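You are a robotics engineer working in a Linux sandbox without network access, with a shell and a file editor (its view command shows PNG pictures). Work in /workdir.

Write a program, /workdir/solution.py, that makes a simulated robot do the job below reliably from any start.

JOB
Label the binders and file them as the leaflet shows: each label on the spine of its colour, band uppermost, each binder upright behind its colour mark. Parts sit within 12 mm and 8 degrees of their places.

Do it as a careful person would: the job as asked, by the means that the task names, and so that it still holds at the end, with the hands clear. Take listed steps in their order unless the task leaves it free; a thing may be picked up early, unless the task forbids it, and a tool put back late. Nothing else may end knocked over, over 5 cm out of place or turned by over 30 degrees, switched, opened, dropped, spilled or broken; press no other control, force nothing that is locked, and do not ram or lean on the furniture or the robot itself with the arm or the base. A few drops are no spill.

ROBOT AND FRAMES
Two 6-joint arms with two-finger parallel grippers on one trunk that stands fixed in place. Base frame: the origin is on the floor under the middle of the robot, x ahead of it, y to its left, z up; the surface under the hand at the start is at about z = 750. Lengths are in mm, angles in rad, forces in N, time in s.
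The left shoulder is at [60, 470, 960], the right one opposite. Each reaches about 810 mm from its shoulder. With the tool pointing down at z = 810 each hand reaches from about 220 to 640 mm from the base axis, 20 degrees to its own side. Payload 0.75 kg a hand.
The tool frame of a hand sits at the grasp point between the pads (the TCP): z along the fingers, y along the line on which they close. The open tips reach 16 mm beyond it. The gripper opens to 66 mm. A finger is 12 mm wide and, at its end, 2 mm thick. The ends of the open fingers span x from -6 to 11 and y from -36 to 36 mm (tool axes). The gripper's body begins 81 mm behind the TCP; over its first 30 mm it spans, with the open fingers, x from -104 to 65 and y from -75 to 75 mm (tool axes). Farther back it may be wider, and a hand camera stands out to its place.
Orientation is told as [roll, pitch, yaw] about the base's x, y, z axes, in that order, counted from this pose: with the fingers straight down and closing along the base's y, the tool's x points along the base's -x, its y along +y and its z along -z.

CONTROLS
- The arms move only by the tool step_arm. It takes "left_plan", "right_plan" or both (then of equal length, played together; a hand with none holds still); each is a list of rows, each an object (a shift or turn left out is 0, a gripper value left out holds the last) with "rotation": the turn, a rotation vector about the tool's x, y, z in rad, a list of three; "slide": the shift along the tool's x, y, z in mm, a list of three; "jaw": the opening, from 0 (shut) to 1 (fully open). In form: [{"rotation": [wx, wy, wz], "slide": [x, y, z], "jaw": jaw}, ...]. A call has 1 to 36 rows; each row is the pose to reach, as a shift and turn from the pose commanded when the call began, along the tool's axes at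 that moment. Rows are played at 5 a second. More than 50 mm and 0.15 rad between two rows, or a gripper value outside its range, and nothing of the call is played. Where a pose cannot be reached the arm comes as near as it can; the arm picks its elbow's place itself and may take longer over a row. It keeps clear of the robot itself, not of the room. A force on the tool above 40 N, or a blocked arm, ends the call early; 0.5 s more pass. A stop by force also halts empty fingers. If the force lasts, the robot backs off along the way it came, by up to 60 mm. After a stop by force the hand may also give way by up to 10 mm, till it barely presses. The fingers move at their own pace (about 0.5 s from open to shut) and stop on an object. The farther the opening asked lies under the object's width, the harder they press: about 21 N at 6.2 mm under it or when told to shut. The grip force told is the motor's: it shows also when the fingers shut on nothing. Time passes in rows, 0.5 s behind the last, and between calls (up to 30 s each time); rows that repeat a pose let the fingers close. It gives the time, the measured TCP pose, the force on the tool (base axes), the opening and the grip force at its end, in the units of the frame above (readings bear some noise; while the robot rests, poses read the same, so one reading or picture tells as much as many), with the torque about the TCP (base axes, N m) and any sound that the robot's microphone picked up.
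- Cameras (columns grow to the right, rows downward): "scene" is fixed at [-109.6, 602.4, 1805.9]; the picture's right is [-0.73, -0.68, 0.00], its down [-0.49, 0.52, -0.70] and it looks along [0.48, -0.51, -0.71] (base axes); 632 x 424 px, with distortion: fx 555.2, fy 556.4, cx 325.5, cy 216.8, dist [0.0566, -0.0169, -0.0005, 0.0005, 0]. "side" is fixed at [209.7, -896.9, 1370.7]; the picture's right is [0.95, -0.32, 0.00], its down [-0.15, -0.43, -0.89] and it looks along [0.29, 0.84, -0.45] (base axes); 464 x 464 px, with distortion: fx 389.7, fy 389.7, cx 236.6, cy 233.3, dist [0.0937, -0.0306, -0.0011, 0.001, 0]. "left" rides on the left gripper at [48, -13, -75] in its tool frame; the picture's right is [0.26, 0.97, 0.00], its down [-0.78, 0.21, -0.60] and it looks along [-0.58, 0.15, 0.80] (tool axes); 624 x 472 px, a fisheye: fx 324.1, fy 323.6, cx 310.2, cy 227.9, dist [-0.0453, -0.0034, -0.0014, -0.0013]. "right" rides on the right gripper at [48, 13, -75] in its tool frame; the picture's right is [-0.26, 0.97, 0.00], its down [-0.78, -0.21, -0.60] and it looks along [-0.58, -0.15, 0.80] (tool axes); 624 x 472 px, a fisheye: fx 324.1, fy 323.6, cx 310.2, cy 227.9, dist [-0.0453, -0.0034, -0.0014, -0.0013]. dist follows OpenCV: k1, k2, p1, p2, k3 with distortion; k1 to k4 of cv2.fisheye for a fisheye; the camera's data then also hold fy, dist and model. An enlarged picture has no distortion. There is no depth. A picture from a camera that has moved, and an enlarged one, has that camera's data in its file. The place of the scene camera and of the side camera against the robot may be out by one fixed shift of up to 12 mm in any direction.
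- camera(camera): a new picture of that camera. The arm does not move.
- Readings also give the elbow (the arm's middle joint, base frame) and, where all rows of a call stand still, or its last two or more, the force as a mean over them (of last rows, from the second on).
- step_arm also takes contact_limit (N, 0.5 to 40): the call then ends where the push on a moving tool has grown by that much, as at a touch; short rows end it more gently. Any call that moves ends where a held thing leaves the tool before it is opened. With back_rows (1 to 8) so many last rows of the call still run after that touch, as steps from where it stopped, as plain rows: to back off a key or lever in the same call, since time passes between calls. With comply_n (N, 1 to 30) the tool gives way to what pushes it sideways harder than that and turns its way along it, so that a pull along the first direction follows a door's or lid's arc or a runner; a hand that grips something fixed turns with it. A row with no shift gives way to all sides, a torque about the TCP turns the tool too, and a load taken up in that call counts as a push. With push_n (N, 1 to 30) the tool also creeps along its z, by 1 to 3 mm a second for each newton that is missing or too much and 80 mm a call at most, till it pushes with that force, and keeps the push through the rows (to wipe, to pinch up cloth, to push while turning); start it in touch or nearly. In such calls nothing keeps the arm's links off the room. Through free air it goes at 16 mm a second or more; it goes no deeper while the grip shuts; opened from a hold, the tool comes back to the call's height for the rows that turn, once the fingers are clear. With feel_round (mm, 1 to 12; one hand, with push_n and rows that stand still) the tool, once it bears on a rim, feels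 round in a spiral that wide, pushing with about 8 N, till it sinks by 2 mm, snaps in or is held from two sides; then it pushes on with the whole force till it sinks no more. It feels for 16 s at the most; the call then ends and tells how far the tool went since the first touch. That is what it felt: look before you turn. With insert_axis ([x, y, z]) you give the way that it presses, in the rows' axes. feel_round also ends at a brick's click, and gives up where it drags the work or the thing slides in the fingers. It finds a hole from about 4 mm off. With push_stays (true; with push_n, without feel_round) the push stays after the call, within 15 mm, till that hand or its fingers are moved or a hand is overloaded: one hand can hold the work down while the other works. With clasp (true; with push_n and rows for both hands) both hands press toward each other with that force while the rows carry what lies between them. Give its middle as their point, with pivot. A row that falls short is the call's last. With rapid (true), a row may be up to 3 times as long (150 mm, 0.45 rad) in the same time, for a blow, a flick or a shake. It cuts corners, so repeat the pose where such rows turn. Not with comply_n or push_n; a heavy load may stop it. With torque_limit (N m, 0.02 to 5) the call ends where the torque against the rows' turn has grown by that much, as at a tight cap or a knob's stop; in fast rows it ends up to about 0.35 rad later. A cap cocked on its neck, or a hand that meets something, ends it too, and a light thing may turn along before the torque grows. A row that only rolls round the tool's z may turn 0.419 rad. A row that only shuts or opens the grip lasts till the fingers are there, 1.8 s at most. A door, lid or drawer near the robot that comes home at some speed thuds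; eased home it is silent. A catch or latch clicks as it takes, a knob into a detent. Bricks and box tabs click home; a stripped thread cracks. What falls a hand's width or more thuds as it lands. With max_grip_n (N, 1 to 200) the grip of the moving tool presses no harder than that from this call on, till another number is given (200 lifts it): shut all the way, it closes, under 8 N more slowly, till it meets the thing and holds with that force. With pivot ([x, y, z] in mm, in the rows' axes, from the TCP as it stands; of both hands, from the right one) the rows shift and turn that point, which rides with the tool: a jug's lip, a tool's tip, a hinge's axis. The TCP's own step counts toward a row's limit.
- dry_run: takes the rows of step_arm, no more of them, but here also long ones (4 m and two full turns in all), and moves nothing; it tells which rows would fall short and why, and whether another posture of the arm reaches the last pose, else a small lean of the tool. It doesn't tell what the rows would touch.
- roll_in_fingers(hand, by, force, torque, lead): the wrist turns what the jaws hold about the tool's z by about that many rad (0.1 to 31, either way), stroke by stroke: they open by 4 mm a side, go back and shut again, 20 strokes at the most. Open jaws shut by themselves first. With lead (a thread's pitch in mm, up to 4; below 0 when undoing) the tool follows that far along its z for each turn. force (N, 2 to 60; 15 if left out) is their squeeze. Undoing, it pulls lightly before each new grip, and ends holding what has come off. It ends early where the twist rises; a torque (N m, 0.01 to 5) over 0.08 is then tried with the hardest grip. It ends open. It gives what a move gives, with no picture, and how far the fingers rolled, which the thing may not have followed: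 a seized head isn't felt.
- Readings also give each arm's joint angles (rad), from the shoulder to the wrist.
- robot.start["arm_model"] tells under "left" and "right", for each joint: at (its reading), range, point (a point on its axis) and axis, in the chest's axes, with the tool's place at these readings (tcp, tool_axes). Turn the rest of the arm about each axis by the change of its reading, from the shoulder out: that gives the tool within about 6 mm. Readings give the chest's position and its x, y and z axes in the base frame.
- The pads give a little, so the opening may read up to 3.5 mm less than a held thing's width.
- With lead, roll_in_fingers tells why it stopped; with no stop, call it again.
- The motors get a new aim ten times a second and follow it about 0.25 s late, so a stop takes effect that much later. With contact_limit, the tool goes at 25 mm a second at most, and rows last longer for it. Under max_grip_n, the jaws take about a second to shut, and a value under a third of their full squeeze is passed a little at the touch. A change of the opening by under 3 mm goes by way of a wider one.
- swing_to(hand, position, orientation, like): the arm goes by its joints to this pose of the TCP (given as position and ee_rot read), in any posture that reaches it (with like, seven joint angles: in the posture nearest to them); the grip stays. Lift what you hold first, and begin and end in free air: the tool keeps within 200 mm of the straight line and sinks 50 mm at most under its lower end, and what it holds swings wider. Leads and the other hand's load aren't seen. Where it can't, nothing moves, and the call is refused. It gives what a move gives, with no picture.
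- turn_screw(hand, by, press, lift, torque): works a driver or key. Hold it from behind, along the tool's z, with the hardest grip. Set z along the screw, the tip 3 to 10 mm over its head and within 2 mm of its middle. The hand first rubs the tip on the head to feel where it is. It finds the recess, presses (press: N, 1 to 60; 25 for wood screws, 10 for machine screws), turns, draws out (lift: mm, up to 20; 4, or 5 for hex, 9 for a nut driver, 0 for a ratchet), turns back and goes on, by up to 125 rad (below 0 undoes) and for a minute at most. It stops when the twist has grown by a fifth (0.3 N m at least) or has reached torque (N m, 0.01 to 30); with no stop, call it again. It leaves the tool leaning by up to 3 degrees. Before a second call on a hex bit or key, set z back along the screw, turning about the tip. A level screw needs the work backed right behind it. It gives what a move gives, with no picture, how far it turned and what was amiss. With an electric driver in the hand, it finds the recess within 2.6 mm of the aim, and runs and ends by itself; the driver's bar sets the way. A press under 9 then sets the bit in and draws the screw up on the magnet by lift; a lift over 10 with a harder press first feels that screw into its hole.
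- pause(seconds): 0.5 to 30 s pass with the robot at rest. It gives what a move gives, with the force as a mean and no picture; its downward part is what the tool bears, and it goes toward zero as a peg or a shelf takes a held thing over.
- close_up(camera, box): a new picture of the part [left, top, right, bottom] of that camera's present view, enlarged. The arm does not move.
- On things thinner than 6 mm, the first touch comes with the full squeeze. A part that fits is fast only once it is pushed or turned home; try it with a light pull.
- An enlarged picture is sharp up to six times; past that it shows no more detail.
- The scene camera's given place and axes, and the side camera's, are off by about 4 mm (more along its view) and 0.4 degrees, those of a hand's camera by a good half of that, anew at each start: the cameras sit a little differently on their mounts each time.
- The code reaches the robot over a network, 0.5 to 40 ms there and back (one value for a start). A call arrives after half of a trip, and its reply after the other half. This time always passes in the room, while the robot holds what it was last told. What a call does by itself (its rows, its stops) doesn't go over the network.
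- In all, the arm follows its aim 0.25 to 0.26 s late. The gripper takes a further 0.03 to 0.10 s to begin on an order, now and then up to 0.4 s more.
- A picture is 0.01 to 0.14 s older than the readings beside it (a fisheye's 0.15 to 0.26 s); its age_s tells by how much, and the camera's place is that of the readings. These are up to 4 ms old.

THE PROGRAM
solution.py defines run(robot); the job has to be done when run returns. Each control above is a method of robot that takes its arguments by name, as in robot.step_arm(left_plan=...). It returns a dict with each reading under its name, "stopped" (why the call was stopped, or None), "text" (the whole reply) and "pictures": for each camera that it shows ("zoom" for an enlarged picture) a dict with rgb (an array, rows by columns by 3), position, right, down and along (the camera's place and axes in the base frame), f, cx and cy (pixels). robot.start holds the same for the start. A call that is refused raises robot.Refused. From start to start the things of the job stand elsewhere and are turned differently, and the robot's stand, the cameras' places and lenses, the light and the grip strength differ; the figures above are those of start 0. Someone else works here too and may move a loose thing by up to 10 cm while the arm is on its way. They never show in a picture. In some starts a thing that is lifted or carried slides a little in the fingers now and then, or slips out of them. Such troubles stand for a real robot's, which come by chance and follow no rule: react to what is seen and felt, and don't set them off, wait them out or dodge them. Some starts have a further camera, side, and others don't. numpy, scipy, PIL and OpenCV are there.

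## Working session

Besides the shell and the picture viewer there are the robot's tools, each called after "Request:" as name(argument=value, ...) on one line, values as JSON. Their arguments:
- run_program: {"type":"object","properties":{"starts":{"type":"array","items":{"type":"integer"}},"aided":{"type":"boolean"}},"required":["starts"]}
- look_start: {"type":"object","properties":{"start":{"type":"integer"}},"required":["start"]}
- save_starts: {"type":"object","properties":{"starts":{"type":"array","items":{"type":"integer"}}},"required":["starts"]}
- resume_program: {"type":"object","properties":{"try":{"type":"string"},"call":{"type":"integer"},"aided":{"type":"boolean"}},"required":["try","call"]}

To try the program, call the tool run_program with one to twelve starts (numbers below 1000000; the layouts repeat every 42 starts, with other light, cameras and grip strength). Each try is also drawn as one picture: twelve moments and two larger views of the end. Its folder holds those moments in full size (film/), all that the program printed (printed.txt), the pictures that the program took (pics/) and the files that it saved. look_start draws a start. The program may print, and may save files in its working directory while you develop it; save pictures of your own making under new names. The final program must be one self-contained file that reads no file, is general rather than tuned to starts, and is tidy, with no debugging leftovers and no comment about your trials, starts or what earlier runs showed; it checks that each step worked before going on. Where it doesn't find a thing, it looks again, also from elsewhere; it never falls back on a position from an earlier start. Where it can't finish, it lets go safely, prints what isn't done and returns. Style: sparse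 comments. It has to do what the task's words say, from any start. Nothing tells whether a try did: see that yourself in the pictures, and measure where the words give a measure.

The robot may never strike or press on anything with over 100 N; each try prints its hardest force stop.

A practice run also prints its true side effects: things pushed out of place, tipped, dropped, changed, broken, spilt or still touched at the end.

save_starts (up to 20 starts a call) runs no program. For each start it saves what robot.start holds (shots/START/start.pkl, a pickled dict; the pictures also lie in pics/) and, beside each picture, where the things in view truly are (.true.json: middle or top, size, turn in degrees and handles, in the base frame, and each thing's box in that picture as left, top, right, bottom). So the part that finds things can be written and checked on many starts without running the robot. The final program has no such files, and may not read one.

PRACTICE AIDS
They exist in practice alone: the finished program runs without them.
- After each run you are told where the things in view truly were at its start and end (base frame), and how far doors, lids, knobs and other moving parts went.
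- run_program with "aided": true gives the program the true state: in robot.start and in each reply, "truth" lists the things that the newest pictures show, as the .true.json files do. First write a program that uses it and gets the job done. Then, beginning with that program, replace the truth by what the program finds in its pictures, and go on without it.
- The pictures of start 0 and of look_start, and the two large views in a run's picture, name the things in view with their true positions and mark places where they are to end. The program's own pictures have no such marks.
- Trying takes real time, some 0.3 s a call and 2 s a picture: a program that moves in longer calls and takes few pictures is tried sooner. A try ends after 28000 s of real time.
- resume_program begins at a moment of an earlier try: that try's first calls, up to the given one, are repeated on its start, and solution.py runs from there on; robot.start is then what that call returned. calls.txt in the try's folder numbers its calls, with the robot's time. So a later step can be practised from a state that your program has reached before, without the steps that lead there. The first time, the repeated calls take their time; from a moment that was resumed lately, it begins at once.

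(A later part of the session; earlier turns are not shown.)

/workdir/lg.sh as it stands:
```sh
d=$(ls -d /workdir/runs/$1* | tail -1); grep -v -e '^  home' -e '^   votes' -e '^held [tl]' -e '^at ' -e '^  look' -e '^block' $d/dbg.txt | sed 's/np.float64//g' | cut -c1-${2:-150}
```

```bash
cd /workdir; cat src/60_scene.py
```

```text
# -------------------------------------------------------------------- scene

SURVEYS = {
    'binders': [(370, 280, 1190, 0, 0.1), (370, 180, 1180, 0, 0.1), (370, 400, 1180, 0, 0.1), (300, 300, 1130, 0, 0.35)],
    'block': [(340, -120, 1100, 0.4, 0.12), (330, -50, 1080, 0.6, 0.15), (380, -180, 1120, 0.2, 0.2)],
    'holder': [(370, -400, 1220, 0, 0.2), (380, -330, 1210, 0, 0.25), (400, -490, 1210, 0, 0.25), (300, -400, 1150, 0, 0.3)]}
REST = {'left': grasp((330, 430, 1170), 0.2), 'right': grasp((330, -470, 1180), 0.2)}


def grid(xs, ys, z, yaws):
    return np.stack(np.meshgrid(xs, ys, z, yaws), -1).reshape(-1, 4)


SORTER_PLACES = grid(np.arange(330, 660, 8), np.arange(20, 620, 8), SORTER_TOP, np.arange(-0.8, 0.81, 0.08))


def around(T, far, grain, turn, turn_step):
    steps, turns = np.arange(-far, far + 1, grain), np.arange(-turn, turn + 1e-6, turn_step)
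    return grid(T[0, 3] + steps, T[1, 3] + steps, T[2, 3], yaw_of(T) + turns)


def level(T, z):
    return flat(T[0, 3], T[1, 3], z, yaw_of(T))


class Scene:
    """Where things are, as the hand cameras last showed them."""

    def __init__(self, robot):
        self.robot = robot
        self.arms = {side: Arm(robot, side) for side in SHOULDER}
        self.left, self.right = self.arms['left'], self.arms['right']
        self.block = self.holder = self.sorter = None
        self.home, self.near_side = None, 1
        self.binders, self.labels, self.places_on_block = {}, {}, {}
        self.seen_by, self.last_seen, self.votes = {}, {}, {}
        self.laid, self.stuck, self.filed, self.unknown = set(), set(), set(), []
        self.marks = {colour: k for k, colour in enumerate(LEAFLET_MARKS)}

    def sorter_box(self):
        return box(self.sorter, (-90, -142, -1), (90, 142, 50))

    def over_sorter(self, binder, margin=0):
        return self.sorter is not None and over(binder, [self.sorter_box()], margin)

    def over_holder(self, binder):
        return over(binder, holder_boxes(self.holder), 20)

    def obstacles(self, without=()):
        boxes = ROOM + self.unknown
        if self.sorter is not None and 'sorter' not in without:
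            boxes.append(self.sorter_box())
        if self.block is not None and 'block' not in without:
            boxes += [box(self.block, (-33, -115, -60), (33, 115, 0)), box(self.block, (-59, -100, -2), (0, 100, 0))]
        if self.holder is not None and 'holder' not in without:
            boxes += holder_boxes(self.holder)
        boxes += [binder_box(T) for colour, T in self.binders.items() if colour not in without and colour not in self.filed]
        return boxes + [binder_box(self.slot(colour), 3) for colour in self.filed if colour not in without]

    def slot(self, colour):
        return self.holder @ slot_place(self.marks[colour])

    def lose(self, colour):
        self.filed.discard(colour)
        self.last_seen[colour] = self.binders.pop(colour)

    def other(self, arm):
        return self.right if arm is self.left else self.left

    def go(self, arm, goal, jaw=None, without=()):
        other = self.other(arm)
        if goal is not REST[arm.side] and not (other.colour or other.waiting):
            self.rest(other)
        boxes = self.obstacles(without)
        centres, radii = balls(other, other.q[None], other.opening)
        boxes += [box(shift(*c), -np.full(3, r), np.full(3, r)) for c, r in zip(centres[0, 9:], radii[9:])]
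        q = arm.ik(goal)
        if slack(q) < -0.08:
            raise Trouble(f'the {arm.side} arm does not reach there')
        pace = (40, 0.13) if arm.load is None else (30, 0.1)
        for _ in range(2):
            arm.follow(route(arm, q, boxes), *pace, jaw=jaw)
            far, angle = apart(arm.pose, goal)
            if far < 16 and angle < 0.08:
                return
            show(arm, 'fell short', goal)
            arm.anchor()

    def rest(self, arm):
        if arm.pose[1, 3] * np.sign(SHOULDER[arm.side][1]) < 300 or arm.pose[2, 3] < 1060:
            self.go(arm, REST[arm.side])

    def survey_views(self, arm, thing):
        for x, y, z, yaw, lean in SURVEYS[thing]:
            self.go(arm, flat(x, y, z, yaw) @ grasp((0, 0, 0), lean), arm.widest)
            yield arm.view()

    def calibrate(self, arm):
        """Finds how the camera sits on the hand from the outline of the open fingers."""
        side, best = arm.side, None
        for x, y, yaw in ((300, 330, 0.9), (290, 230, 1.2), (300, 420, 0.0)):
            sign = 1 if side == 'left' else -1
            self.go(arm, flat(x, sign * y, 1080, -sign * yaw) @ grasp((0, 0, 0), -0.3), jaw=66)
            fit = arm.picture().fit(finger_edges(arm.opening), lambda x: inv(MOUNT[side] @ nudged(x)),
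                                             np.diag(np.square([2, 2, 3, 0.004, 0.004, 0.004])), (22, 12, 6, 3))
            DBG('mount', side, fit.x[:3], round(fit.share, 2))
            if best is None or fit.share > best.share:
                best = fit
            if best.share > 0.62:
                break
        arm.mount = MOUNT[side] @ nudged(best.x)

    def blockers(self, without=()):
        boxes = [binder_box(T, -1) for colour, T in self.binders.items() if colour not in without and colour not in self.filed]
        return boxes + [binder_box(self.slot(colour), 5) for colour in self.filed if colour not in without]

    def solids(self, without):
        """All that may hide a fallen binder."""
        return self.blockers((without,)) + holder_cores(self.holder) + [PLATFORM, box(self.block, (-31, -113, -60), (31, 113, -1))]

    def guesses(self, arm, view, name, was, patches, places, grain=8, keep=4):
        """Where a level thing may be, and by how much that may be out: as it was, near there, and by a search."""
        if was is not None:
            if self.seen_by.get(name) is arm:
                yield [was], 4
            yield [was @ shift(x, y) for x in (0, -11, 11) for y in (0, -9, 9, -18, 18)], 10
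        if places is None:
            places = around(was, 128, grain, 0.6, grain / 110)
        eye, found = arm.camera[:3, 3], view.search(arm.camera, patches, places, grain, keep)
        yield [flat(*eye + (place[:3] - eye) * (places[0, 2] - eye[2]) / (place[2] - eye[2]), place[3]) for place in found], 21

    def see_binder(self, arm, view, colour, places=None):
        """Looks for a binder that stands spine up."""
        was = self.binders.get(colour)
        height = SORTER_TOP if was is None else was[2, 3]

        def model(T, eye):
            return binder_edges(colour, eye, 100 if height == SORTER_TOP else 168, colour in self.laid), self.blockers((colour,))

        def spine_match(kind, T):
            return sample(view.likeness(kind), view.project(apply(inv(arm.camera) @ T, spine_patches(kind)[0][0]))).mean()

        for guesses, doubt in self.guesses(arm, view, colour, was, spine_patches(colour), places):
            fit = arm.locate(view, guesses, model, (doubt, doubt, 0.7, 0.03, 0.004, doubt / 250))
            if fit is None:
                continue
            ring = norm(fit.edges[:, :2] - (-71, 0), axis=1) < 8
            across = fit.agree[np.abs(fit.edges[:, 3]) < 0.5].sum()
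            DBG('binder', colour, doubt, fit.count, round(fit.share, 2), fit.agree[ring].sum(), across, round(fit.strain), view=view, fit=fit, arm=arm, name=colour + ' binder')
            if any(apart(T, fit.place)[0] < 15 and spine_match(other, fit.place) > spine_match(colour, fit.place) for other, T in self.binders.items()):
                continue
            if fit.count >= 35 and fit.share > (0.5 if doubt < 5 else 0.6) and across >= 8 and (was is not None or fit.agree[ring].sum() >= 14):
                self.binders[colour], self.seen_by[colour] = level(arm.believe(fit), height), arm
                return True
        return False

    def see_upright(self, arm, view, colour, anywhere=False):
        """Looks for a binder that stands upright on the table."""
        def model(T, eye):
            return upright_edges(colour, eye), self.blockers((colour,))

        for guesses, doubt in self.guesses(arm, view, colour, self.binders[colour] @ TOP_EDGE, upright_patches(colour), None):
            if doubt > 10 and not anywhere:
                break
            fit = arm.locate(view, guesses, model, (doubt, doubt, 0.7, 0.004, 0.004, doubt / 250))
            if fit is not None:
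                DBG('upright', colour, doubt, fit.count, round(fit.share, 2), round(fit.strain), fit.place[:2, 3], view=view, fit=fit, arm=arm)
            if fit is not None and fit.count >= 45 and fit.share > 0.6:
                self.binders[colour], self.seen_by[colour] = level(arm.believe(fit), UPRIGHT_TOP) @ UPRIGHT, arm
                return True
        return False

    def look_at_upright(self, arm, colour):
        top = self.binders[colour] @ TOP_EDGE
        points = apply(top, patch([-95, -30, 30, 95], [-14, 14], [5, -110, -215])[0])
        return self.look_at(arm, points, 300, lambda view: self.see_upright(arm, view, colour, True), slant=0.7 * top[:3, 1])

    def settled(self, T):
        """A binder's pose, made exact where it stands or lies on the table or stands in the sorter."""
        middle, axis = T @ MIDDLE, np.argmax(np.abs(T[2, :3]))
        up = T[:3, axis] * np.sign(T[2, axis])
        height = TABLE + (111, 11, 84)[axis] + (SORTER_TOP - STAND_TOP) * self.over_sorter(T)
        if up[2] < 0.997 or abs(middle[2, 3] - height) > 12 or self.over_holder(T):
            return T
        return pose(Rotation.align_vectors([Z], [up])[0].as_matrix() @ T[:3, :3], (*middle[:2, 3], height)) @ inv(MIDDLE)

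    def see_anyhow(self, arm, view, colour, guess=None):
        """Looks for a binder in any position, near where it was or at a guess."""
        blockers, labelled = self.solids(colour), colour in self.laid
        place = self.binders[colour] if guess is None else guess
        for doubt, reaches in ((10, (24, 14, 8, 4)), (5, (10, 6, 3))):
            upward = np.abs(place[2, :3]).round() * squarely(place)
            freedom = np.r_[np.where(upward, 0.7, doubt), np.where(upward == squarely(place), doubt / 130, 0.004)]
            fit = arm.locate(view, [place], lambda T, eye: (whole_edges(colour, eye, labelled), blockers), freedom, reaches)
            if fit is None:
                return False
            place = self.settled(fit.place)
        DBG('anyhow', colour, fit.count, round(fit.share, 2), round(fit.strain), apply(fit.place, (0, 0, -84)), fit.place[2, :3] * 100, view=view, fit=fit, arm=arm)
        if fit.count * fit.share < (32 if guess is None else 45) or fit.share < 0.62:
            return False
        self.binders[colour], self.seen_by[colour] = self.settled(arm.believe(fit)), arm
        votes = self.votes.setdefault(colour, np.zeros(4))
        for k, T in enumerate(fit.place @ TWINS):
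            edges = telling_edges(colour, apply(inv(T), arm.camera[:3, 3]), labelled)
            edges = edges[~hidden(arm.camera[:3, 3], apply(T, edges[:, :3]), blockers)]
            if len(edges):
                marks = view.fit(edges, lambda x: inv(arm.camera) @ T @ shift(*x), np.eye(3), (4, 3))
                votes[k] += 2 * marks.count - marks.shown.sum()
        DBG('   votes', votes)
        return True

    def see_overhang(self, colour):
        """How far the spine of a binder that is being stood up is out from over its foot."""
        arm, view, binder = self.right, self.right.view(), self.binders[colour]
        guesses = [binder @ shift(0, y, -20) @ pose(rot(0, tilt)) @ shift(z=20) for tilt in (0, 0.15, -0.15, 0.3, -0.3) for y in (0, 8, -8)]
        fit = arm.locate(view, guesses, lambda T, eye: (whole_edges(colour, eye, colour in self.laid), self.blockers((colour,))),
                         (10, 8, 8, 0.1, 0.05, 0.1), (20, 12, 6, 3))
        DBG('overhang', fit.count, round(fit.share, 2), apply(fit.place, (0, 0, -84)), np.degrees(fit.place[2, :2]), view=view, fit=fit, arm=arm)
        if fit is None or fit.count < 60 or fit.share < 0.6:
            return np.zeros(3)
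        self.binders[colour] = level(fit.place @ shift(z=-84), STAND_TOP)
        return 148 * fit.place[2, 1] * -self.binders[colour][:3, 1]

    def tell_sides(self, colour):
        """Takes the binder to lie the way round that its marks speak for; whether they do so clearly."""
        votes = self.votes[colour]
        best = np.argmax(votes)
        self.binders[colour], self.votes[colour] = self.binders[colour] @ TWINS[best], votes[np.arange(4) ^ best]
        return np.diff(np.sort(votes))[-1] > 7

    def look_at_binder(self, arm, colour, avoid=(), tries=3):
        binder = self.binders[colour]
        across = binder[:3, 1] * (1, 1, 0) + binder[:3, 2] * (1, 1, 0) * abs(binder[2, 1])
        return self.look_at(arm, apply(binder, patch(np.linspace(-120, 120, 5), 0, [10, -84, -178])[0]), 330,
                            lambda view: self.see_anyhow(arm, view, colour), avoid, 0.5 * across / max(norm(across), 1), tries)

    def see_standing(self, arm, view, colour):
        binder = self.binders[colour]
        return (self.see_upright if upright(binder) else self.see_binder if spine_up(binder) else self.see_anyhow)(arm, view, colour)

    def label_offset(self, arm, view, colour):
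        """Where the label lies on its binder's spine, seen from the place that it is meant for."""
        place = self.binders[colour] @ shift(LABEL_ON_SPINE)
        fit = arm.locate(view, [place @ shift(x) for x in (0, -12, 12)], lambda T, eye: (field_edges(colour, 2), ()),
                         (10, 6, 0.2, 0.002, 0.002, 0.15))
        DBG('label', colour, fit.count, round(fit.share, 2), (inv(place) @ fit.place)[:2, 3], np.degrees(yaw_of(inv(place) @ fit.place)).round(1), view=view, fit=fit, arm=arm)
        if fit.count < 35 or fit.share < 0.6:
            raise Trouble(f'the {colour} label does not show on its spine')
        return inv(place) @ fit.place

    def views_around(self, place, distance):
        """Pictures of a place from the nearer hand, from the other, and then of the whole table."""
        points = patch(np.linspace(-0.4, 0.4, 3) * distance, np.linspace(-0.45, 0.45, 4) * distance, [10, 0.3 * distance])[0]
        for arm in sorted(self.arms.values(), key=lambda arm: norm(SHOULDER[arm.side] - place)):
            tried = []
            for attempt in range(3):
                try:
                    tried.append(viewpoint(arm, points + (*place[:2], TABLE), self.obstacles(), distance, tried, attempt, (0, 0, 0)))
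                    self.go(arm, tried[-1], arm.widest)
                except Trouble:
                    continue
                yield arm, arm.view()
        for arm, thing in ((self.left, 'binders'), (self.right, 'block'), (self.right, 'holder')):
            yield from ((arm, view) for view in self.survey_views(arm, thing))

    def find_binder(self, colour):
        """Looks for a binder that has fallen or been moved, and finds out which way round it is."""
        place, sights = apply(self.last_seen.get(colour, self.sorter), (0, 0, -84)), []
        self.unknown = [box(shift(*place[:2]), (-170, -170, 0), (170, 170, 975))]
        self.votes.pop(colour, None)
        solid = self.solids(colour)
        alike = [box(self.block, (-60, -120, -3), (36, 120, 3)), box(self.holder, (-112, -96, 5), (112, -88, 38))]
        try:
            for arm, view in self.views_around(place, 380):
                if self.see_binder(arm, view, colour, SORTER_PLACES):
                    return
                sights.append(Silhouette(view, arm.camera, colour, solid, alike))
                if any(self.see_anyhow(arm, view, colour, guess) for guess in search_binder(sights[-2:], solid)[:4]):
                    break
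            else:
                raise Trouble(f'the {colour} binder is not to be seen')
        finally:
            self.unknown = []
        tried = [arm.pose]
        while len(tried) < 5 and self.look_at_binder(arm, colour, tried) and not self.tell_sides(colour):
            tried.append(arm.pose)
        self.tell_sides(colour)
        DBG('found', colour, apply(self.binders[colour], (0, 0, -84)), self.binders[colour][2, :3] * 100, self.votes[colour]); tell(colour + ' binder')

    def find_binders(self):
        for view in self.survey_views(self.left, 'binders'):
            if all([self.see_binder(self.left, view, c, SORTER_PLACES) for c in LEAFLET_MARKS if c not in self.binders]):
                break
        if not self.binders:
            raise Trouble('the binders are not to be seen')
        places = np.array(list(self.binders.values()))
        self.sorter = flat(*places[:, :2, 3].mean(0), TABLE, np.median([yaw_of(T) for T in places]))

    def read_colours(self, arm, view, places):
        """Which colour shows at which of six places."""
        colours = list(LEAFLET_MARKS)
        pixels = view.project(apply(inv(arm.camera) @ places, patch([-4, 0, 4], [-4, 0, 4], 0)[0]))
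        seen = np.median(sample(view.lab, pixels), axis=1)
        misfit = np.abs(wrap(np.arctan2(seen[:, 2], seen[:, 1])[:, None] - np.radians([TINTS[c][2] for c in colours])))
        shown = sample(view.clear, pixels).all(1) & (norm(seen[:, 1:], axis=1) > 8)
        rows, picks = linear_sum_assignment(misfit ** 2 * shown[:, None])
        if shown.sum() >= 5 and misfit[rows, picks][shown].max() < 0.45:
            return {colours[j]: k for k, j in zip(rows, picks)}
        return None

    def see_block(self, arm, view, places=None, again=False):
        """Looks for the label block; again means that it was the last thing that this arm saw."""
        for guesses, doubt in self.guesses(arm, view, 'block', self.block, block_patches(self.labels), places):
            labels = self.labels if self.block is not None else self.read_colours(arm, view, guesses[0] @ BANDS)
            fit = labels is not None and arm.locate(view, guesses, lambda T, eye: (block_edges(labels), self.blockers()),
                                                    None if again and doubt < 5 else (20, 20, 0.3, 0.002, 0.002, 0.08))
            if not fit:
                continue
            DBG('block', doubt, fit.count, round(fit.share, 2), round(fit.strain), view=view, fit=fit, arm=arm, name='label block')
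            if fit.count >= 50 and fit.share > 0.65:
                self.block, self.labels, self.seen_by['block'] = level(arm.believe(fit), BLOCK_TOP), labels, arm
                self.places_on_block.update(labels)
                return True
        return False

    def find_block(self):
        places = grid(np.arange(300, 690, 8), np.arange(-300, 200, 8), BLOCK_TOP, np.arange(-1.0, 1.01, 0.08))
        if not any(self.see_block(self.right, view, places) for view in self.survey_views(self.right, 'block')):
            raise Trouble('the label block is not to be seen')

    def look_at(self, arm, points, distance, see, avoid=(), slant=(0, 0, 0), tries=3):
        """Tries one viewpoint after another until see(view) succeeds."""
        tried = list(avoid)
        for attempt in range(tries):
            tried.append(viewpoint(arm, points, self.obstacles(), distance * (1 + 0.2 * attempt), tried, attempt, slant))
            self.go(arm, tried[-1], arm.widest)
            if see(arm.view()):
                return True
        return False

    def look_at_block(self, arm, avoid=(), again=False):
        points = apply(self.block, patch([-50, -15, 25], np.linspace(-105, 105, 7), 1)[0])
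        if not self.look_at(arm, points, 300, lambda view: self.see_block(arm, view, again=again), avoid):
            self.find_block()

    def align(self, arm):
        """Sees the block from two places, which tells how the hand is turned against the readings."""
        for _ in range(3):
            self.look_at_block(arm, [arm.pose], True)
            DBG('error', arm.side, arm.error * np.r_[[1000] * 6, 1, 1, 1], np.sqrt(np.diag(arm.doubt))[5] * 1000)
            if arm.doubt[5, 5] < 0.02 ** 2:
                break

    def holder_blockers(self, T, without=None):
        return holder_cores(T) + [binder_box(T @ slot_place(self.marks[c]), 6) for c in self.filed if c != without]

    def see_holder(self, view, places=None):
        arm, edges, best = self.right, holder_edges(), None
        for guesses, doubt in self.guesses(arm, view, 'holder', self.holder, holder_patches(), places, 12, 12):
            fit = arm.locate(view, guesses, lambda T, eye: (edges, self.holder_blockers(T)), (doubt, doubt, 0.3, 0.002, 0.002, doubt / 250))
            if fit is None:
                continue
            DBG('holder', doubt, fit.count, round(fit.share, 2), round(fit.strain), view=view, fit=fit, arm=arm, name='binder holder')
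            if best is None or fit.merit > 1.15 * best.merit:
                best = fit
            if best.count >= 70 and best.share > 0.7 and doubt < 5:
                break
        if best is None or best.count < 70 or best.share < 0.55:
            return False
        self.holder, self.seen_by['holder'] = level(arm.believe(best), TABLE), arm
        return True

    def glimpse_holder(self, view):
        """Whether what little shows of the holder agrees with the last sight of it."""
        arm, edges = self.right, holder_edges()
        fit = arm.locate(view, [self.holder], lambda T, eye: (edges, self.holder_blockers(T)))
        if fit is None:
            return True
        DBG('holder glimpse', fit.count, round(fit.share, 2), round(fit.strain), view=view, fit=fit, arm=arm, name='binder holder')
        if fit.count >= 30 and fit.share > 0.55:
            self.holder = level(arm.believe(fit), TABLE)
        return fit.shown.sum() < 50 or fit.share > 0.35

    def holder_unmoved(self, view):
        before = self.holder
        return self.see_holder(view) and apart(before, self.holder)[0] < 18

    def look_past_binder(self, near):
        """Sees the holder from a pose close to near(), with a binder in the right hand."""
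        arm, tried = self.right, []
        for attempt in range(5):
            edges, blockers = moved(self.holder, holder_edges()[::3]), self.holder_blockers(self.holder)
            tried.append(viewpoint_with_load(arm, near(), edges, blockers, self.obstacles(), tried, attempt))
            try:
                self.go(arm, tried[-1])
            except NoWay:
                continue
            if self.holder_unmoved(arm.view(top=True)):
                return True
        return False

    def see_filed(self, view, colour):
        """Whether a binder shows upright in its slot."""
        top = self.slot(colour) @ TOP_EDGE
        fit = self.right.locate(view, [top @ shift(0, y, z) for z in (0, 20) for y in (0, -6, 6)],
                                lambda T, eye: (upright_edges(colour, eye), self.holder_blockers(self.holder, colour)),
                                (5, 4, 4, 0.02, 0.04, 0.02))
        if fit is None:
            return False
        off = inv(top) @ fit.place
        DBG('filed', colour, fit.count, round(fit.share, 2), off[:3, 3], np.degrees(rotvec(off)), view=view, fit=fit, arm=self.right)
        return fit.count >= 30 and fit.share > 0.45 and in_place(off)

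    def look_at_holder(self, avoid=()):
        points = apply(self.holder, [(x, y, z) for x in (-110, -40, 40, 110) for y, z in DIVIDER[[0, 3, 5, 7, 9]]])
        return self.look_at(self.right, points, 290, self.holder_unmoved, avoid)

    def find_holder(self):
        places = grid(np.arange(350, 760, 12), np.arange(-640, -190, 12), TABLE, np.arange(-np.pi, np.pi, 0.13))
        if not any(self.see_holder(view, places) for view in self.survey_views(self.right, 'holder')):
            raise Trouble('the holder is not to be seen')
```

Request:
resume_program(try="030_start14", call=51, aided=true)

```text
start 14: the program ran to its end; ended at 372 s after 152 calls; force stops 0; side effects: none; picture: runs/048_start14/film.png
truly, at the start (base frame, mm): binder holder middle [523.0, -378.0, 845.0], turned -24.0 degrees; red binder middle [461.0, 332.0, 842.0], turned -82.0 degrees; red spine label middle [528.0, 51.0, 810.0], turned -75.0 degrees; blue binder middle [444.0, 463.0, 842.0], turned -82.0 degrees; blue spine label middle [556.0, -54.0, 810.0], turned -75.0 degrees; yellow binder middle [473.0, 245.0, 842.0], turned -82.0 degrees; yellow spine label middle [519.0, 85.0, 810.0], turned -75.0 degrees; green binder middle [450.0, 419.0, 842.0], turned -82.0 degrees; green spine label middle [566.0, -89.0, 810.0], turned -75.0 degrees; purple binder middle [467.0, 288.0, 842.0], turned -82.0 degrees; purple spine label middle [538.0, 16.0, 810.0], turned -75.0 degrees; orange binder middle [455.0, 376.0, 842.0], turned -82.0 degrees; orange spine label middle [547.0, -19.0, 810.0], turned -75.0 degrees; slotted sorter middle [458.0, 354.0, 775.0], turned -82.0 degrees; label block middle [567.0, 5.0, 780.0], turned -75.0 degrees; leaflet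 middle [709.0, 39.0, 889.0], turned -88.0 degrees
truly, at the end (base frame, mm): binder holder middle [523.0, -379.0, 845.0], turned -24.0 degrees; red binder middle [461.0, 332.0, 842.0], turned -82.0 degrees; red spine label middle [528.0, 51.0, 810.0], turned -75.0 degrees; blue binder middle [444.0, 463.0, 842.0], turned -82.0 degrees; blue spine label middle [556.0, -54.0, 810.0], turned -75.0 degrees; yellow binder middle [473.0, 245.0, 842.0], turned -82.0 degrees; yellow spine label middle [519.0, 85.0, 810.0], turned -75.0 degrees; green binder middle [450.0, 419.0, 842.0], turned -82.0 degrees; green spine label middle [566.0, -89.0, 810.0], turned -75.0 degrees; purple binder middle [467.0, 288.0, 842.0], turned -82.0 degrees; purple spine label middle [538.0, 16.0, 810.0], turned -75.0 degrees; orange binder middle [281.0, -100.0, 834.0], turned -168.0 degrees; orange spine label middle [547.0, -19.0, 810.0], turned -75.0 degrees; label block middle [567.0, 5.0, 780.0], turned -75.0 degrees; leaflet middle [709.0, 39.0, 889.0], turned -88.0 degrees
! 80 the orange binder is not where it was ing>step>restand>shove
! 152 the orange binder is not where it was ing>step>restand>raise_binder
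reached 203
```

```bash
cd /workdir; ls runs | tail -3; bash lg.sh 048 170
```

```text
046_start14
047_start27
048_start14
-- step 51 
binder orange 21 32 0.28 4 8 0 | err [ 25.5 151.2] 141.2 #54
   search -119.0 -119.0 -119.0 -119.0 -118.0 -118.0 -118.0 -118.0 
anyhow orange 121 0.64 0 [289.9  66.6 787. ] [23.7 97.1  1.7]  #54
anyhow orange 45 0.3 0 [299.2  54.3 793.1] [29.1 95.7 -1.5]  #57
anyhow orange 63 0.68 1 [311.5  79.  782.7] [15.  98.3 10.3]  #60
anyhow orange 38 0.19 0 [322.6  72.4 774.9] [-17.5 -97.6  13.3]  #63
anyhow orange 74 0.54 1 [309.7  87.1 863.9] [  5.3 -99.4  -9.5]  #66
anyhow orange 123 0.54 1 [320.6  61.7 801.1] [-36.4 -92.1 -14. ]  #70
found orange [311.5  79.  782.7] [-15.  -98.3  10.3] [  0. -32. -32.   0.] 
   true ('orange binder', [307.0, 79.0, 802.0], 134.0, 112) 
-- step 70 
restand -1 
shove 0.7023701925066282 right [224.2 130.7 774.7] [287.6  -2.7 774.7] [373.2   5.3 782.7] 28.245901668359917 
anyhow orange 83 0.42 1 [338.7  83.3 774.6] [-17.1 -97.6  13.4]  #74
anyhow orange 67 0.37 0 [330.4  99.5 775.8] [  7.5 -99.5   7. ]  #77
anyhow orange 70 0.36 2 [338.9  88.4 772.5] [-16.7 -97.4  15.1]  #80
!!!!! the orange binder is not where it was stepping>step>restand>shove call 80 
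   at l 126.2 [ 331.   430.1 1169. ]  F [ 5.7 -1.6  4.7] o 66.0 0.0   
   at r 139.1 [ 334.8 -167.6 1106.8]  F [6.1 3.8 2.3] o 66.0 0.0   
-- step 80 
binder orange 21 47 0.27 14 26 0 | err [263.   35.8] 97.7 #84
   search -111.0 -111.0 -111.0 -111.0 -110.0 -110.0 -110.0 -110.0 
anyhow orange 239 0.82 0 [310.4  74.9 799.5] [-36.6 -93.    0.8]  #84
anyhow orange 193 0.99 0 [306.4  70.9 802. ] [-36.6 -93.   -0.4]  #87
found orange [306.4  70.9 802. ] [-36.6  93.    0.4] [ 26.   0.   0. -32.] 
   true ('orange binder', [308.0, 78.0, 802.0], 134.0, 112) 
-- step 87 
restand -9 
shove 1.0860479267830263 right [356.3  30.4 803.6] [ 411.1 -182.1  803.6] [ 362.6 -140.2  802. ] -1.7256421439680467 
anyhow orange 126 0.63 1 [313.2  82.5 773.7] [-7.3 98.9 12.9]  #91
anyhow orange 66 0.99 1 [312.1  84.  761.1] [ -0. 100.  -0.]  #94
touch r 195.9 [362.2  42.8 787.6] e [  0.2  -0.7 -16. ] 0.2 F [0.5 0.1 3.5] o 0.0 23.1   
shoved r 201.5 [ 418.6 -155.1  788.2] e [  1.7  13.8 -15.4] 2.5 F [3.9 8.1 9.4] o 0.0 23.5   
anyhow orange 158 0.81 0 [ 372.2 -111.   760.9] [ -0.  100.    0.1]  #106
   turned 1.7268476649309836 
   true ('orange binder', [370.0, -114.0, 761.0], -160.0, 90) 
-- step 106 
restand -1 
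shove 1.3299838800764605 right [ 248.2 -121.9  774.3] [305.9  27.3 774.3] [393.9 -53.7 761. ] -38.724286465721335 
anyhow orange 167 0.9 0 [ 371.4 -112.   761.1] [  0.  100.   -0.1]  #109
touch r 232.0 [ 246.9 -122.7  776.1] e [-0.5  0.3  1.8] 0.1 F [0.5 1.4 3.1] o 0.0 23.7   
shoved r 236.3 [306.3  25.7 778. ] e [ 1.2 -0.5  3.7] 0.3 F [ -5.8 -12.3   2.1] o 0.0 23.1   
anyhow orange 158 0.93 0 [411.7 -43.8 760.9] [ -0. 100.   0.]  #119
   turned -31.119309120772577 
   true ('orange binder', [413.0, -47.0, 761.0], -30.0, 90) 
-- step 119 
restand -1 
anyhow orange 118 0.79 0 [411.1 -51.1 761. ] [  0.1 100.    0. ]  #123
beside l 253.5 [342.6  48.7 787.8] e [ 0.2  0.5 -0.9] 0.4 F [ 4.4 -4.2 -2.1] o 66.0 0.1   
anyhow orange 77 1.0 0 [414.7 -43.7 761. ] [ -0. 100.  -0.]  #131
beside r 263.2 [ 351.4 -179.1  787.4] e [-0.6 -0.3  0.3] 0.3 F [-1.2 -0.2  3.7] o 66.0 0.0   
played l 270.6 [414.7  34.9 944.8] e [ 0.3  0.7 -3.2] 0.5 F [ 0.5 -1.1 -2.6] o 66.0 0.0   
played r 270.6 [ 400.6 -142.4  945.2] e [-1.7  0.5 -1.4] 0.8 F [-1.4 -0.7 -2.8] o 66.0 0.0   
played l 272.3 [415.9  34.5 924.9] e [1.5 0.3 1.8] 0.5 F [ 1.2 -1.4  2.8] o 66.0 0.1   
played r 272.3 [ 402.  -142.2  921.8] e [-0.2  0.7  0.2] 0.1 F [0.8 1.7 2.8] o 66.0 0.2   
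overhang 56 0.27 [377.  -51.4 841.3] [ -0.1 -21.6]  #139
   true ('orange binder', [417.0, -52.0, 761.0], 10.0, 90) 
played l 276.6 [408.9  59.3 920. ] e [-0.2 -0.4 -3.1] 0.4 F [ 7.9 -8.8 -0.7] o 66.0 0.1   
played r 276.6 [ 400.4 -158.9  921.6] e [-7.1  9.4  0. ] 1.6 F [5.6 7.9 0.4] o 66.0 0.0   
anyhow orange 46 0.21 0 [416.  -40.2 834. ] [  0.   0. 100.]  #146
anyhow orange 13 0.05 0 [416.8 -53.5 834. ] [ -0.   0. 100.]  #149
anyhow orange 44 0.21 0 [419.1 -48.7 834. ] [ -0.   0. 100.]  #152
!!!!! the orange binder is not where it was stepping>step>restand>raise_binder call 152 
   at l 281.9 [ 330.5  431.1 1168.6]  F [ 3.1 -1.7  3.4] o 66.0 0.0   
   at r 293.0 [ 151.1 -180.8 1077.9]  F [1.9 4.5 3.4] o 66.0 0.1   
-- step 152 
binder orange 21 15 0.14 6 10 0 | err [120.7  69.5] -55.6 #155
   search -143.0 -143.0 -143.0 -143.0 -143.0 -143.0 -143.0 -143.0 
anyhow orange 96 1.0 0 [419.3 -45.8 761. ] [  -0. -100.    0.]  #155
anyhow orange 109 1.0 0 [418.6 -49.1 761. ] [  -0. -100.   -0.]  #158
found orange [418.6 -49.1 761. ] [  0. 100.   0.] [ 32.   0.   0. -32.] 
   true ('orange binder', [417.0, -52.0, 761.0], 10.0, 90) 
-- step 158 
restand -1 
anyhow orange 115 0.82 0 [415.6 -55.1 761. ] [  0. 100.  -0.]  #162
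beside l 316.2 [346.4  43.6 789.7] e [ 0.3 -0.   1. ] 0.3 F [-0.7  0.6  3.9] o 66.0 0.1   
anyhow orange 73 1.0 0 [418.1 -48.8 761. ] [ -0. 100.  -0.]  #169
beside r 325.0 [ 356.1 -179.9  786. ] e [-0.1  1.   0.6] 0.1 F [1.1 1.8 2.9] o 66.0 0.1   
played l 332.4 [422.7  39.  935.8] e [  4.6   8.6 -12.3] 1.7 F [ 0.6  3.3 -4.2] o 66.0 0.5   
played r 332.4 [ 415.1 -157.5  936.8] e [  9.2 -13.9  -7. ] 1.6 F [-0.1 -5.3 -3.8] o 66.0 0.8   
played l 334.1 [425.1  38.2 925.5] e [7.  7.9 2.4] 0.8 F [0.1 5.7 6.8] o 66.0 0.1   
played r 334.1 [ 418.6 -158.5  918.7] e [ 12.7 -14.9  -0.1] 2.1 F [ 2.4 -4.8  6. ] o 66.0 0.5   
overhang 142 0.82 [422.3 -52.6 834.5] [-0.   1.9]  #176
   true ('orange binder', [424.0, -56.0, 834.0], -168.0, 90) 
played l 338.4 [411.2  54.3 918.7] e [-1.5 -1.6 -4.4] 0.6 F [ 7.9 -7.7 -0.6] o 66.0 0.1   
played r 338.4 [ 412.1 -170.3  916.7] e [ 0.9 -1.2 -2.2] 0.4 F [ 7.3  5.3 -0.6] o 66.0 0.1   
anyhow orange 214 1.0 0 [425.9 -49.9 834. ] [  0.  -0. 100.]  #183
-- step 183 
station 0.8678771455430907 [ 280. -100.] -78.0 
binder orange 10 91 0.99 0 28 1 | err [-0.7  0.5] -0.4 #187
down l 367.4 [280.6 -99.  916. ] e [ 0.8 -0.3  0.5] 0.4 F [ 0.9 -0.9  4.6] o 21.4 30.2   
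binder orange 4 115 0.92 8 24 0 | err [-1.1 -0.2] 0.1 #203
   true ('orange spine label', [547.0, -19.0, 810.0], -75.0, 0) ('orange binder', [281.0, -100.0, 834.0], -168.0, 90) 
-- step 203 
```

Request:
resume_program(try="030_start27", call=140, aided=true)

```text
start 27: the program ran to its end; ended at 699 s after 283 calls; force stops 0; side effects: none; picture: runs/049_start27/film.png
truly, at the start (base frame, mm): binder holder middle [494.0, -303.0, 845.0], turned -68.0 degrees; red binder middle [491.0, 279.0, 842.0], turned -71.0 degrees; red spine label middle [405.0, 43.0, 810.0], turned -91.0 degrees; blue binder middle [448.0, 404.0, 842.0], turned -71.0 degrees; blue spine label middle [404.0, -65.0, 810.0], turned -91.0 degrees; yellow binder middle [519.0, 196.0, 842.0], turned -71.0 degrees; yellow spine label middle [406.0, 79.0, 810.0], turned -91.0 degrees; green binder middle [462.0, 362.0, 842.0], turned -71.0 degrees; green spine label middle [403.0, -101.0, 810.0], turned -91.0 degrees; purple binder middle [505.0, 237.0, 842.0], turned -71.0 degrees; purple spine label middle [405.0, 7.0, 810.0], turned -91.0 degrees; orange binder middle [476.0, 320.0, 842.0], turned -71.0 degrees; orange spine label middle [404.0, -29.0, 810.0], turned -91.0 degrees; label block middle [430.0, -12.0, 780.0], turned -91.0 degrees; slotted sorter middle [483.0, 300.0, 775.0], turned -71.0 degrees; leaflet middle [700.0, 36.0, 889.0], turned -89.0 degrees
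truly, at the end (base frame, mm): binder holder middle [499.0, -300.0, 845.0], turned -71.0 degrees; red binder middle [491.0, 279.0, 842.0], turned -71.0 degrees; red spine label middle [405.0, 43.0, 810.0], turned -91.0 degrees; blue binder middle [448.0, 404.0, 842.0], turned -71.0 degrees; blue spine label middle [404.0, -65.0, 810.0], turned -91.0 degrees; yellow binder middle [519.0, 196.0, 842.0], turned -71.0 degrees; yellow spine label middle [406.0, 79.0, 810.0], turned -91.0 degrees; green binder middle [462.0, 362.0, 842.0], turned -71.0 degrees; green spine label middle [403.0, -101.0, 810.0], turned -91.0 degrees; purple binder middle [505.0, 237.0, 842.0], turned -71.0 degrees; purple spine label middle [405.0, 7.0, 810.0], turned -91.0 degrees; orange binder middle [289.0, -38.0, 761.0], turned -16.0 degrees; orange spine label middle [372.0, -79.0, 761.0], turned 88.0 degrees; label block middle [430.0, -12.0, 780.0], turned -91.0 degrees; slotted sorter middle [483.0, 300.0, 775.0], turned -71.0 degrees; leaflet middle [700.0, 36.0, 889.0], turned -89.0 degrees
! 260 the orange binder is not where it was ing>step>restand>raise_binder
! 329 the orange binder is not where it was ing>step>restand>raise_binder
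! 378 the orange binder is not where it was ing>step>restand>raise_binder
! 397 the orange binder is not where it was ing>step>restand>raise_binder
! 423 the orange binder is not where it was ing>step>restand>raise_binder
filed set()
```

```bash
cd /workdir; bash lg.sh 049 150 | grep -v -e '^anyhow' -e '^   search' | head -80
```

```text
-- step 140 
binder orange 21 37 0.22 8 10 1 | err [369.6 464.4] -36.2 #143
found orange [ 239.5 -476.8  801.6] [  0.3 -84.5 -53.5] [  0. -28. -56. -24.] 
   true ('orange binder', [245.0, -475.0, 804.0], -1.0, 90) 
-- step 146 
restand -9 
shove 2.0 right [ 276.5 -499.   808.5] [ 316.5 -290.3  808.5] [ 278.8 -269.2  801.6] 1.7928847510873223 
touch r 209.5 [ 283.6 -499.   812.9] e [6.  0.1 4.4] 1.6 F [ 3.3  1.3 10.9] o 0.0 25.6   
shoved r 215.2 [ 321.6 -291.4  794.5] e [  4.1  -1.1 -14. ] 0.7 F [-2.3 -5.6  3.8] o 0.0 25.0   
-- step 159 
binder orange 21 0 0.0 0 0 0 | err [ 96.  390.3] -81.1 #162
found orange [ 265.5 -367.3  801.5] [  0.1 -85.2 -52.4] [  0. -32. -72. -20.] 
   true ('orange binder', [267.0, -367.0, 803.0], 13.0, 90) 
-- step 168 
restand -9 
shove 2.0 right [ 296.7 -338.2  809.3] [ 324.3 -224.1  809.3] [ 293.4 -253.4  801.5] 0.5520107315210041 
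touch r 250.7 [ 300.7 -336.9  813.2] e [4.4 1.7 3.9] 1.3 F [ 1.5  0.  10.3] o 0.0 26.0   
shoved r 254.2 [ 326.  -225.1  789.8] e [  2.1  -0.7 -19.5] 0.6 F [-3.7 -4.4  2.4] o 0.0 25.8   
-- step 181 
binder orange 21 0 0.0 0 0 0 | err [ 73.7 386.6] -116.3 #184
found orange [ 286.9 -343.5  802.8] [  1.5 -84.6 -53.2] [  0. -33. -54. -26.] 
   true ('orange binder', [287.0, -340.0, 801.0], 22.0, 90) 
-- step 187 
restand -9 
shove 0.471135279951595 right [ 402.6 -392.6  774.7] [ 334.8 -462.4  774.7] [ 263.3 -365.7  802.8] -21.601404888778422 
touch r 284.5 [ 402.9 -390.1  776.3] e [1.  0.2 1.6] 0.4 F [1.5 0.2 3.7] o 0.0 25.0   
shoved r 287.4 [ 337.  -458.2  777.1] e [2.9 2.  2.4] 0.7 F [ 6.3  0.6 -1.5] o 0.0 24.1   
   turned -22.94477931621591 
   true ('orange binder', [252.0, -371.0, 802.0], -1.0, 90) 
-- step 200 
restand -9 
shove 2.0 right [ 294.8 -368.5  807.6] [ 316.1 -217.5  807.6] [ 275.4 -220.9  801.4] 1.2789887377609268 
touch r 308.8 [ 296.5 -366.7  810.7] e [4.2 1.4 3.1] 0.9 F [ 2.   0.2 10.5] o 0.0 24.4   
shoved r 312.9 [ 319. -218.  789.] e [  5.3  -0.9 -18.6] 0.7 F [-3.3 -7.3 12.3] o 0.0 24.9   
-- step 213 
binder orange 21 37 0.51 11 25 2 | err [243.5 385.3] 157.5 #216
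binder orange 21 0 0.0 0 0 0 | err [ 60.6 362.8] -165.3 #219
found orange [ 271.9 -291.2  761. ] [   0. -100.    0.] [  0. -80. -80.   0.] 
   true ('orange binder', [277.0, -292.0, 761.0], 90.0, 90) 
-- step 231 
restand -1 
shove 1.8171189896663524 right [ 277.6 -328.8  787.3] [ 294.6 -143.5  787.3] [ 288.7 -105.9  761. ] 0.26534187837016654 
touch r 373.4 [ 280.4 -329.5  788.9] e [-0.3 -0.5  1.6] 0.4 F [-0.4 -0.1 10.9] o 0.0 26.0   
shoved r 378.3 [ 301.6 -143.3  789.7] e [4.  0.4 2.4] 0.9 F [-5.3 -9.  10.3] o 0.0 25.9   
   turned -6.11834300009676 
   true ('orange binder', [302.0, -106.0, 761.0], -20.0, 90) 
-- step 244 
restand -1 
shove 1.597025705626437 right [ 320.9 -239.9  774.3] [ 328.2 -140.8  774.3] [300.1 -32.1 761. ] 5.372787723197096 
touch r 399.1 [ 315.3 -237.4  775.1] e [ 0.1 -0.2  0.8] 0.1 F [2.1 0.3 2.9] o 0.0 24.4   
shoved r 402.0 [ 322.7 -138.4  775.4] e [ 0.2 -0.3  1.1] 0.3 F [-3.9 -7.6  4.1] o 0.0 24.7   
   turned 6.120587799115914 
   true ('orange binder', [299.0, -18.0, 761.0], -15.0, 90) 
-- step 256 
restand -1 
!!!!! the orange binder is not where it was stepping>step>restand>raise_binder call 260 
   at l 415.2 [263.9 109.4 839.2]  F [-4.   3.4  3.5] o 66.0 0.0   
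   at r 410.2 [ 331.7 -469.6 1178.3]  F [-3.7  0.7 -5.9] o 66.0 0.0   
-- step 260 
binder orange 21 13 0.12 13 4 0 | err [105.3  62.8] -118.7 #264
found orange [303.9 -15.2 761. ] [   0. -100.    0.] [  0. -80. -80.   0.] 
   true ('orange binder', [299.0, -18.0, 761.0], -15.0, 90) 
-- step 279 
restand -1 
shove 1.0039662003237648 left [288.4 -55.3 787.3] [269.2 -70.2 787.3] [284.7 -30.1 761. ] -0.10304801322748183 
touch l 478.9 [288.5 -59.8 788.1] e [ 1.  -1.   0.8] 0.3 F [-1.9  5.1  8.9] o 0.0 24.4   
shoved l 480.2 [277.3 -75.3 788.2] e [ 9.1 -1.7  0.9] 1.3 F [-3.5 14.   6.9] o 0.0 24.7   
   turned -0.3603891198481512 
   true ('orange binder', [289.0, -34.0, 761.0], -15.0, 90) 
-- step 297 
restand -1 
beside l 500.9 [335.2  78.3 786.4] e [-0.6  0.8 -0.7] 0.4 F [-2.8  2.9  3.1] o 66.0 0.1   
beside r 510.6 [ 328.3 -153.5  787.4] e [0.8 0.4 0.4] 0.2 F [-2.8 -0.4  1.4] o 66.0 0.0   
played l 517.9 [262.5  51.5 945.2] e [-1.2 -1.3 -1.4] 0.4 F [ 0.4 -3.  -1.6] o 66.0 0.1   
played r 517.9 [ 257.5 -128.8  945.3] e [ 1.5 -0.6 -1.3] 0.4 F [ 2.3  0.  -3.4] o 66.0 0.1   
played l 519.6 [263.4  52.  921.4] e [-0.3 -0.8 -0.2] 0.0 F [ 1.5 -0.8  3.2] o 66.0 0.1   
played r 519.6 [ 257.9 -128.3  921. ] e [ 1.9 -0.1 -0.6] 0.5 F [2.2 0.3 3.4] o 66.0 0.1   
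overhang 73 0.41 [305.6 -41.  839. ] [-3.  16.9]  #316
   true ('orange binder', [288.0, -38.0, 761.0], -16.0, 90) 
played l 524.0 [261.9  76.8 920.5] e [-1.9 -1.9 -1.1] 0.5 F [ 3.9 -7.  -0.5] o 66.0 0.1   
```

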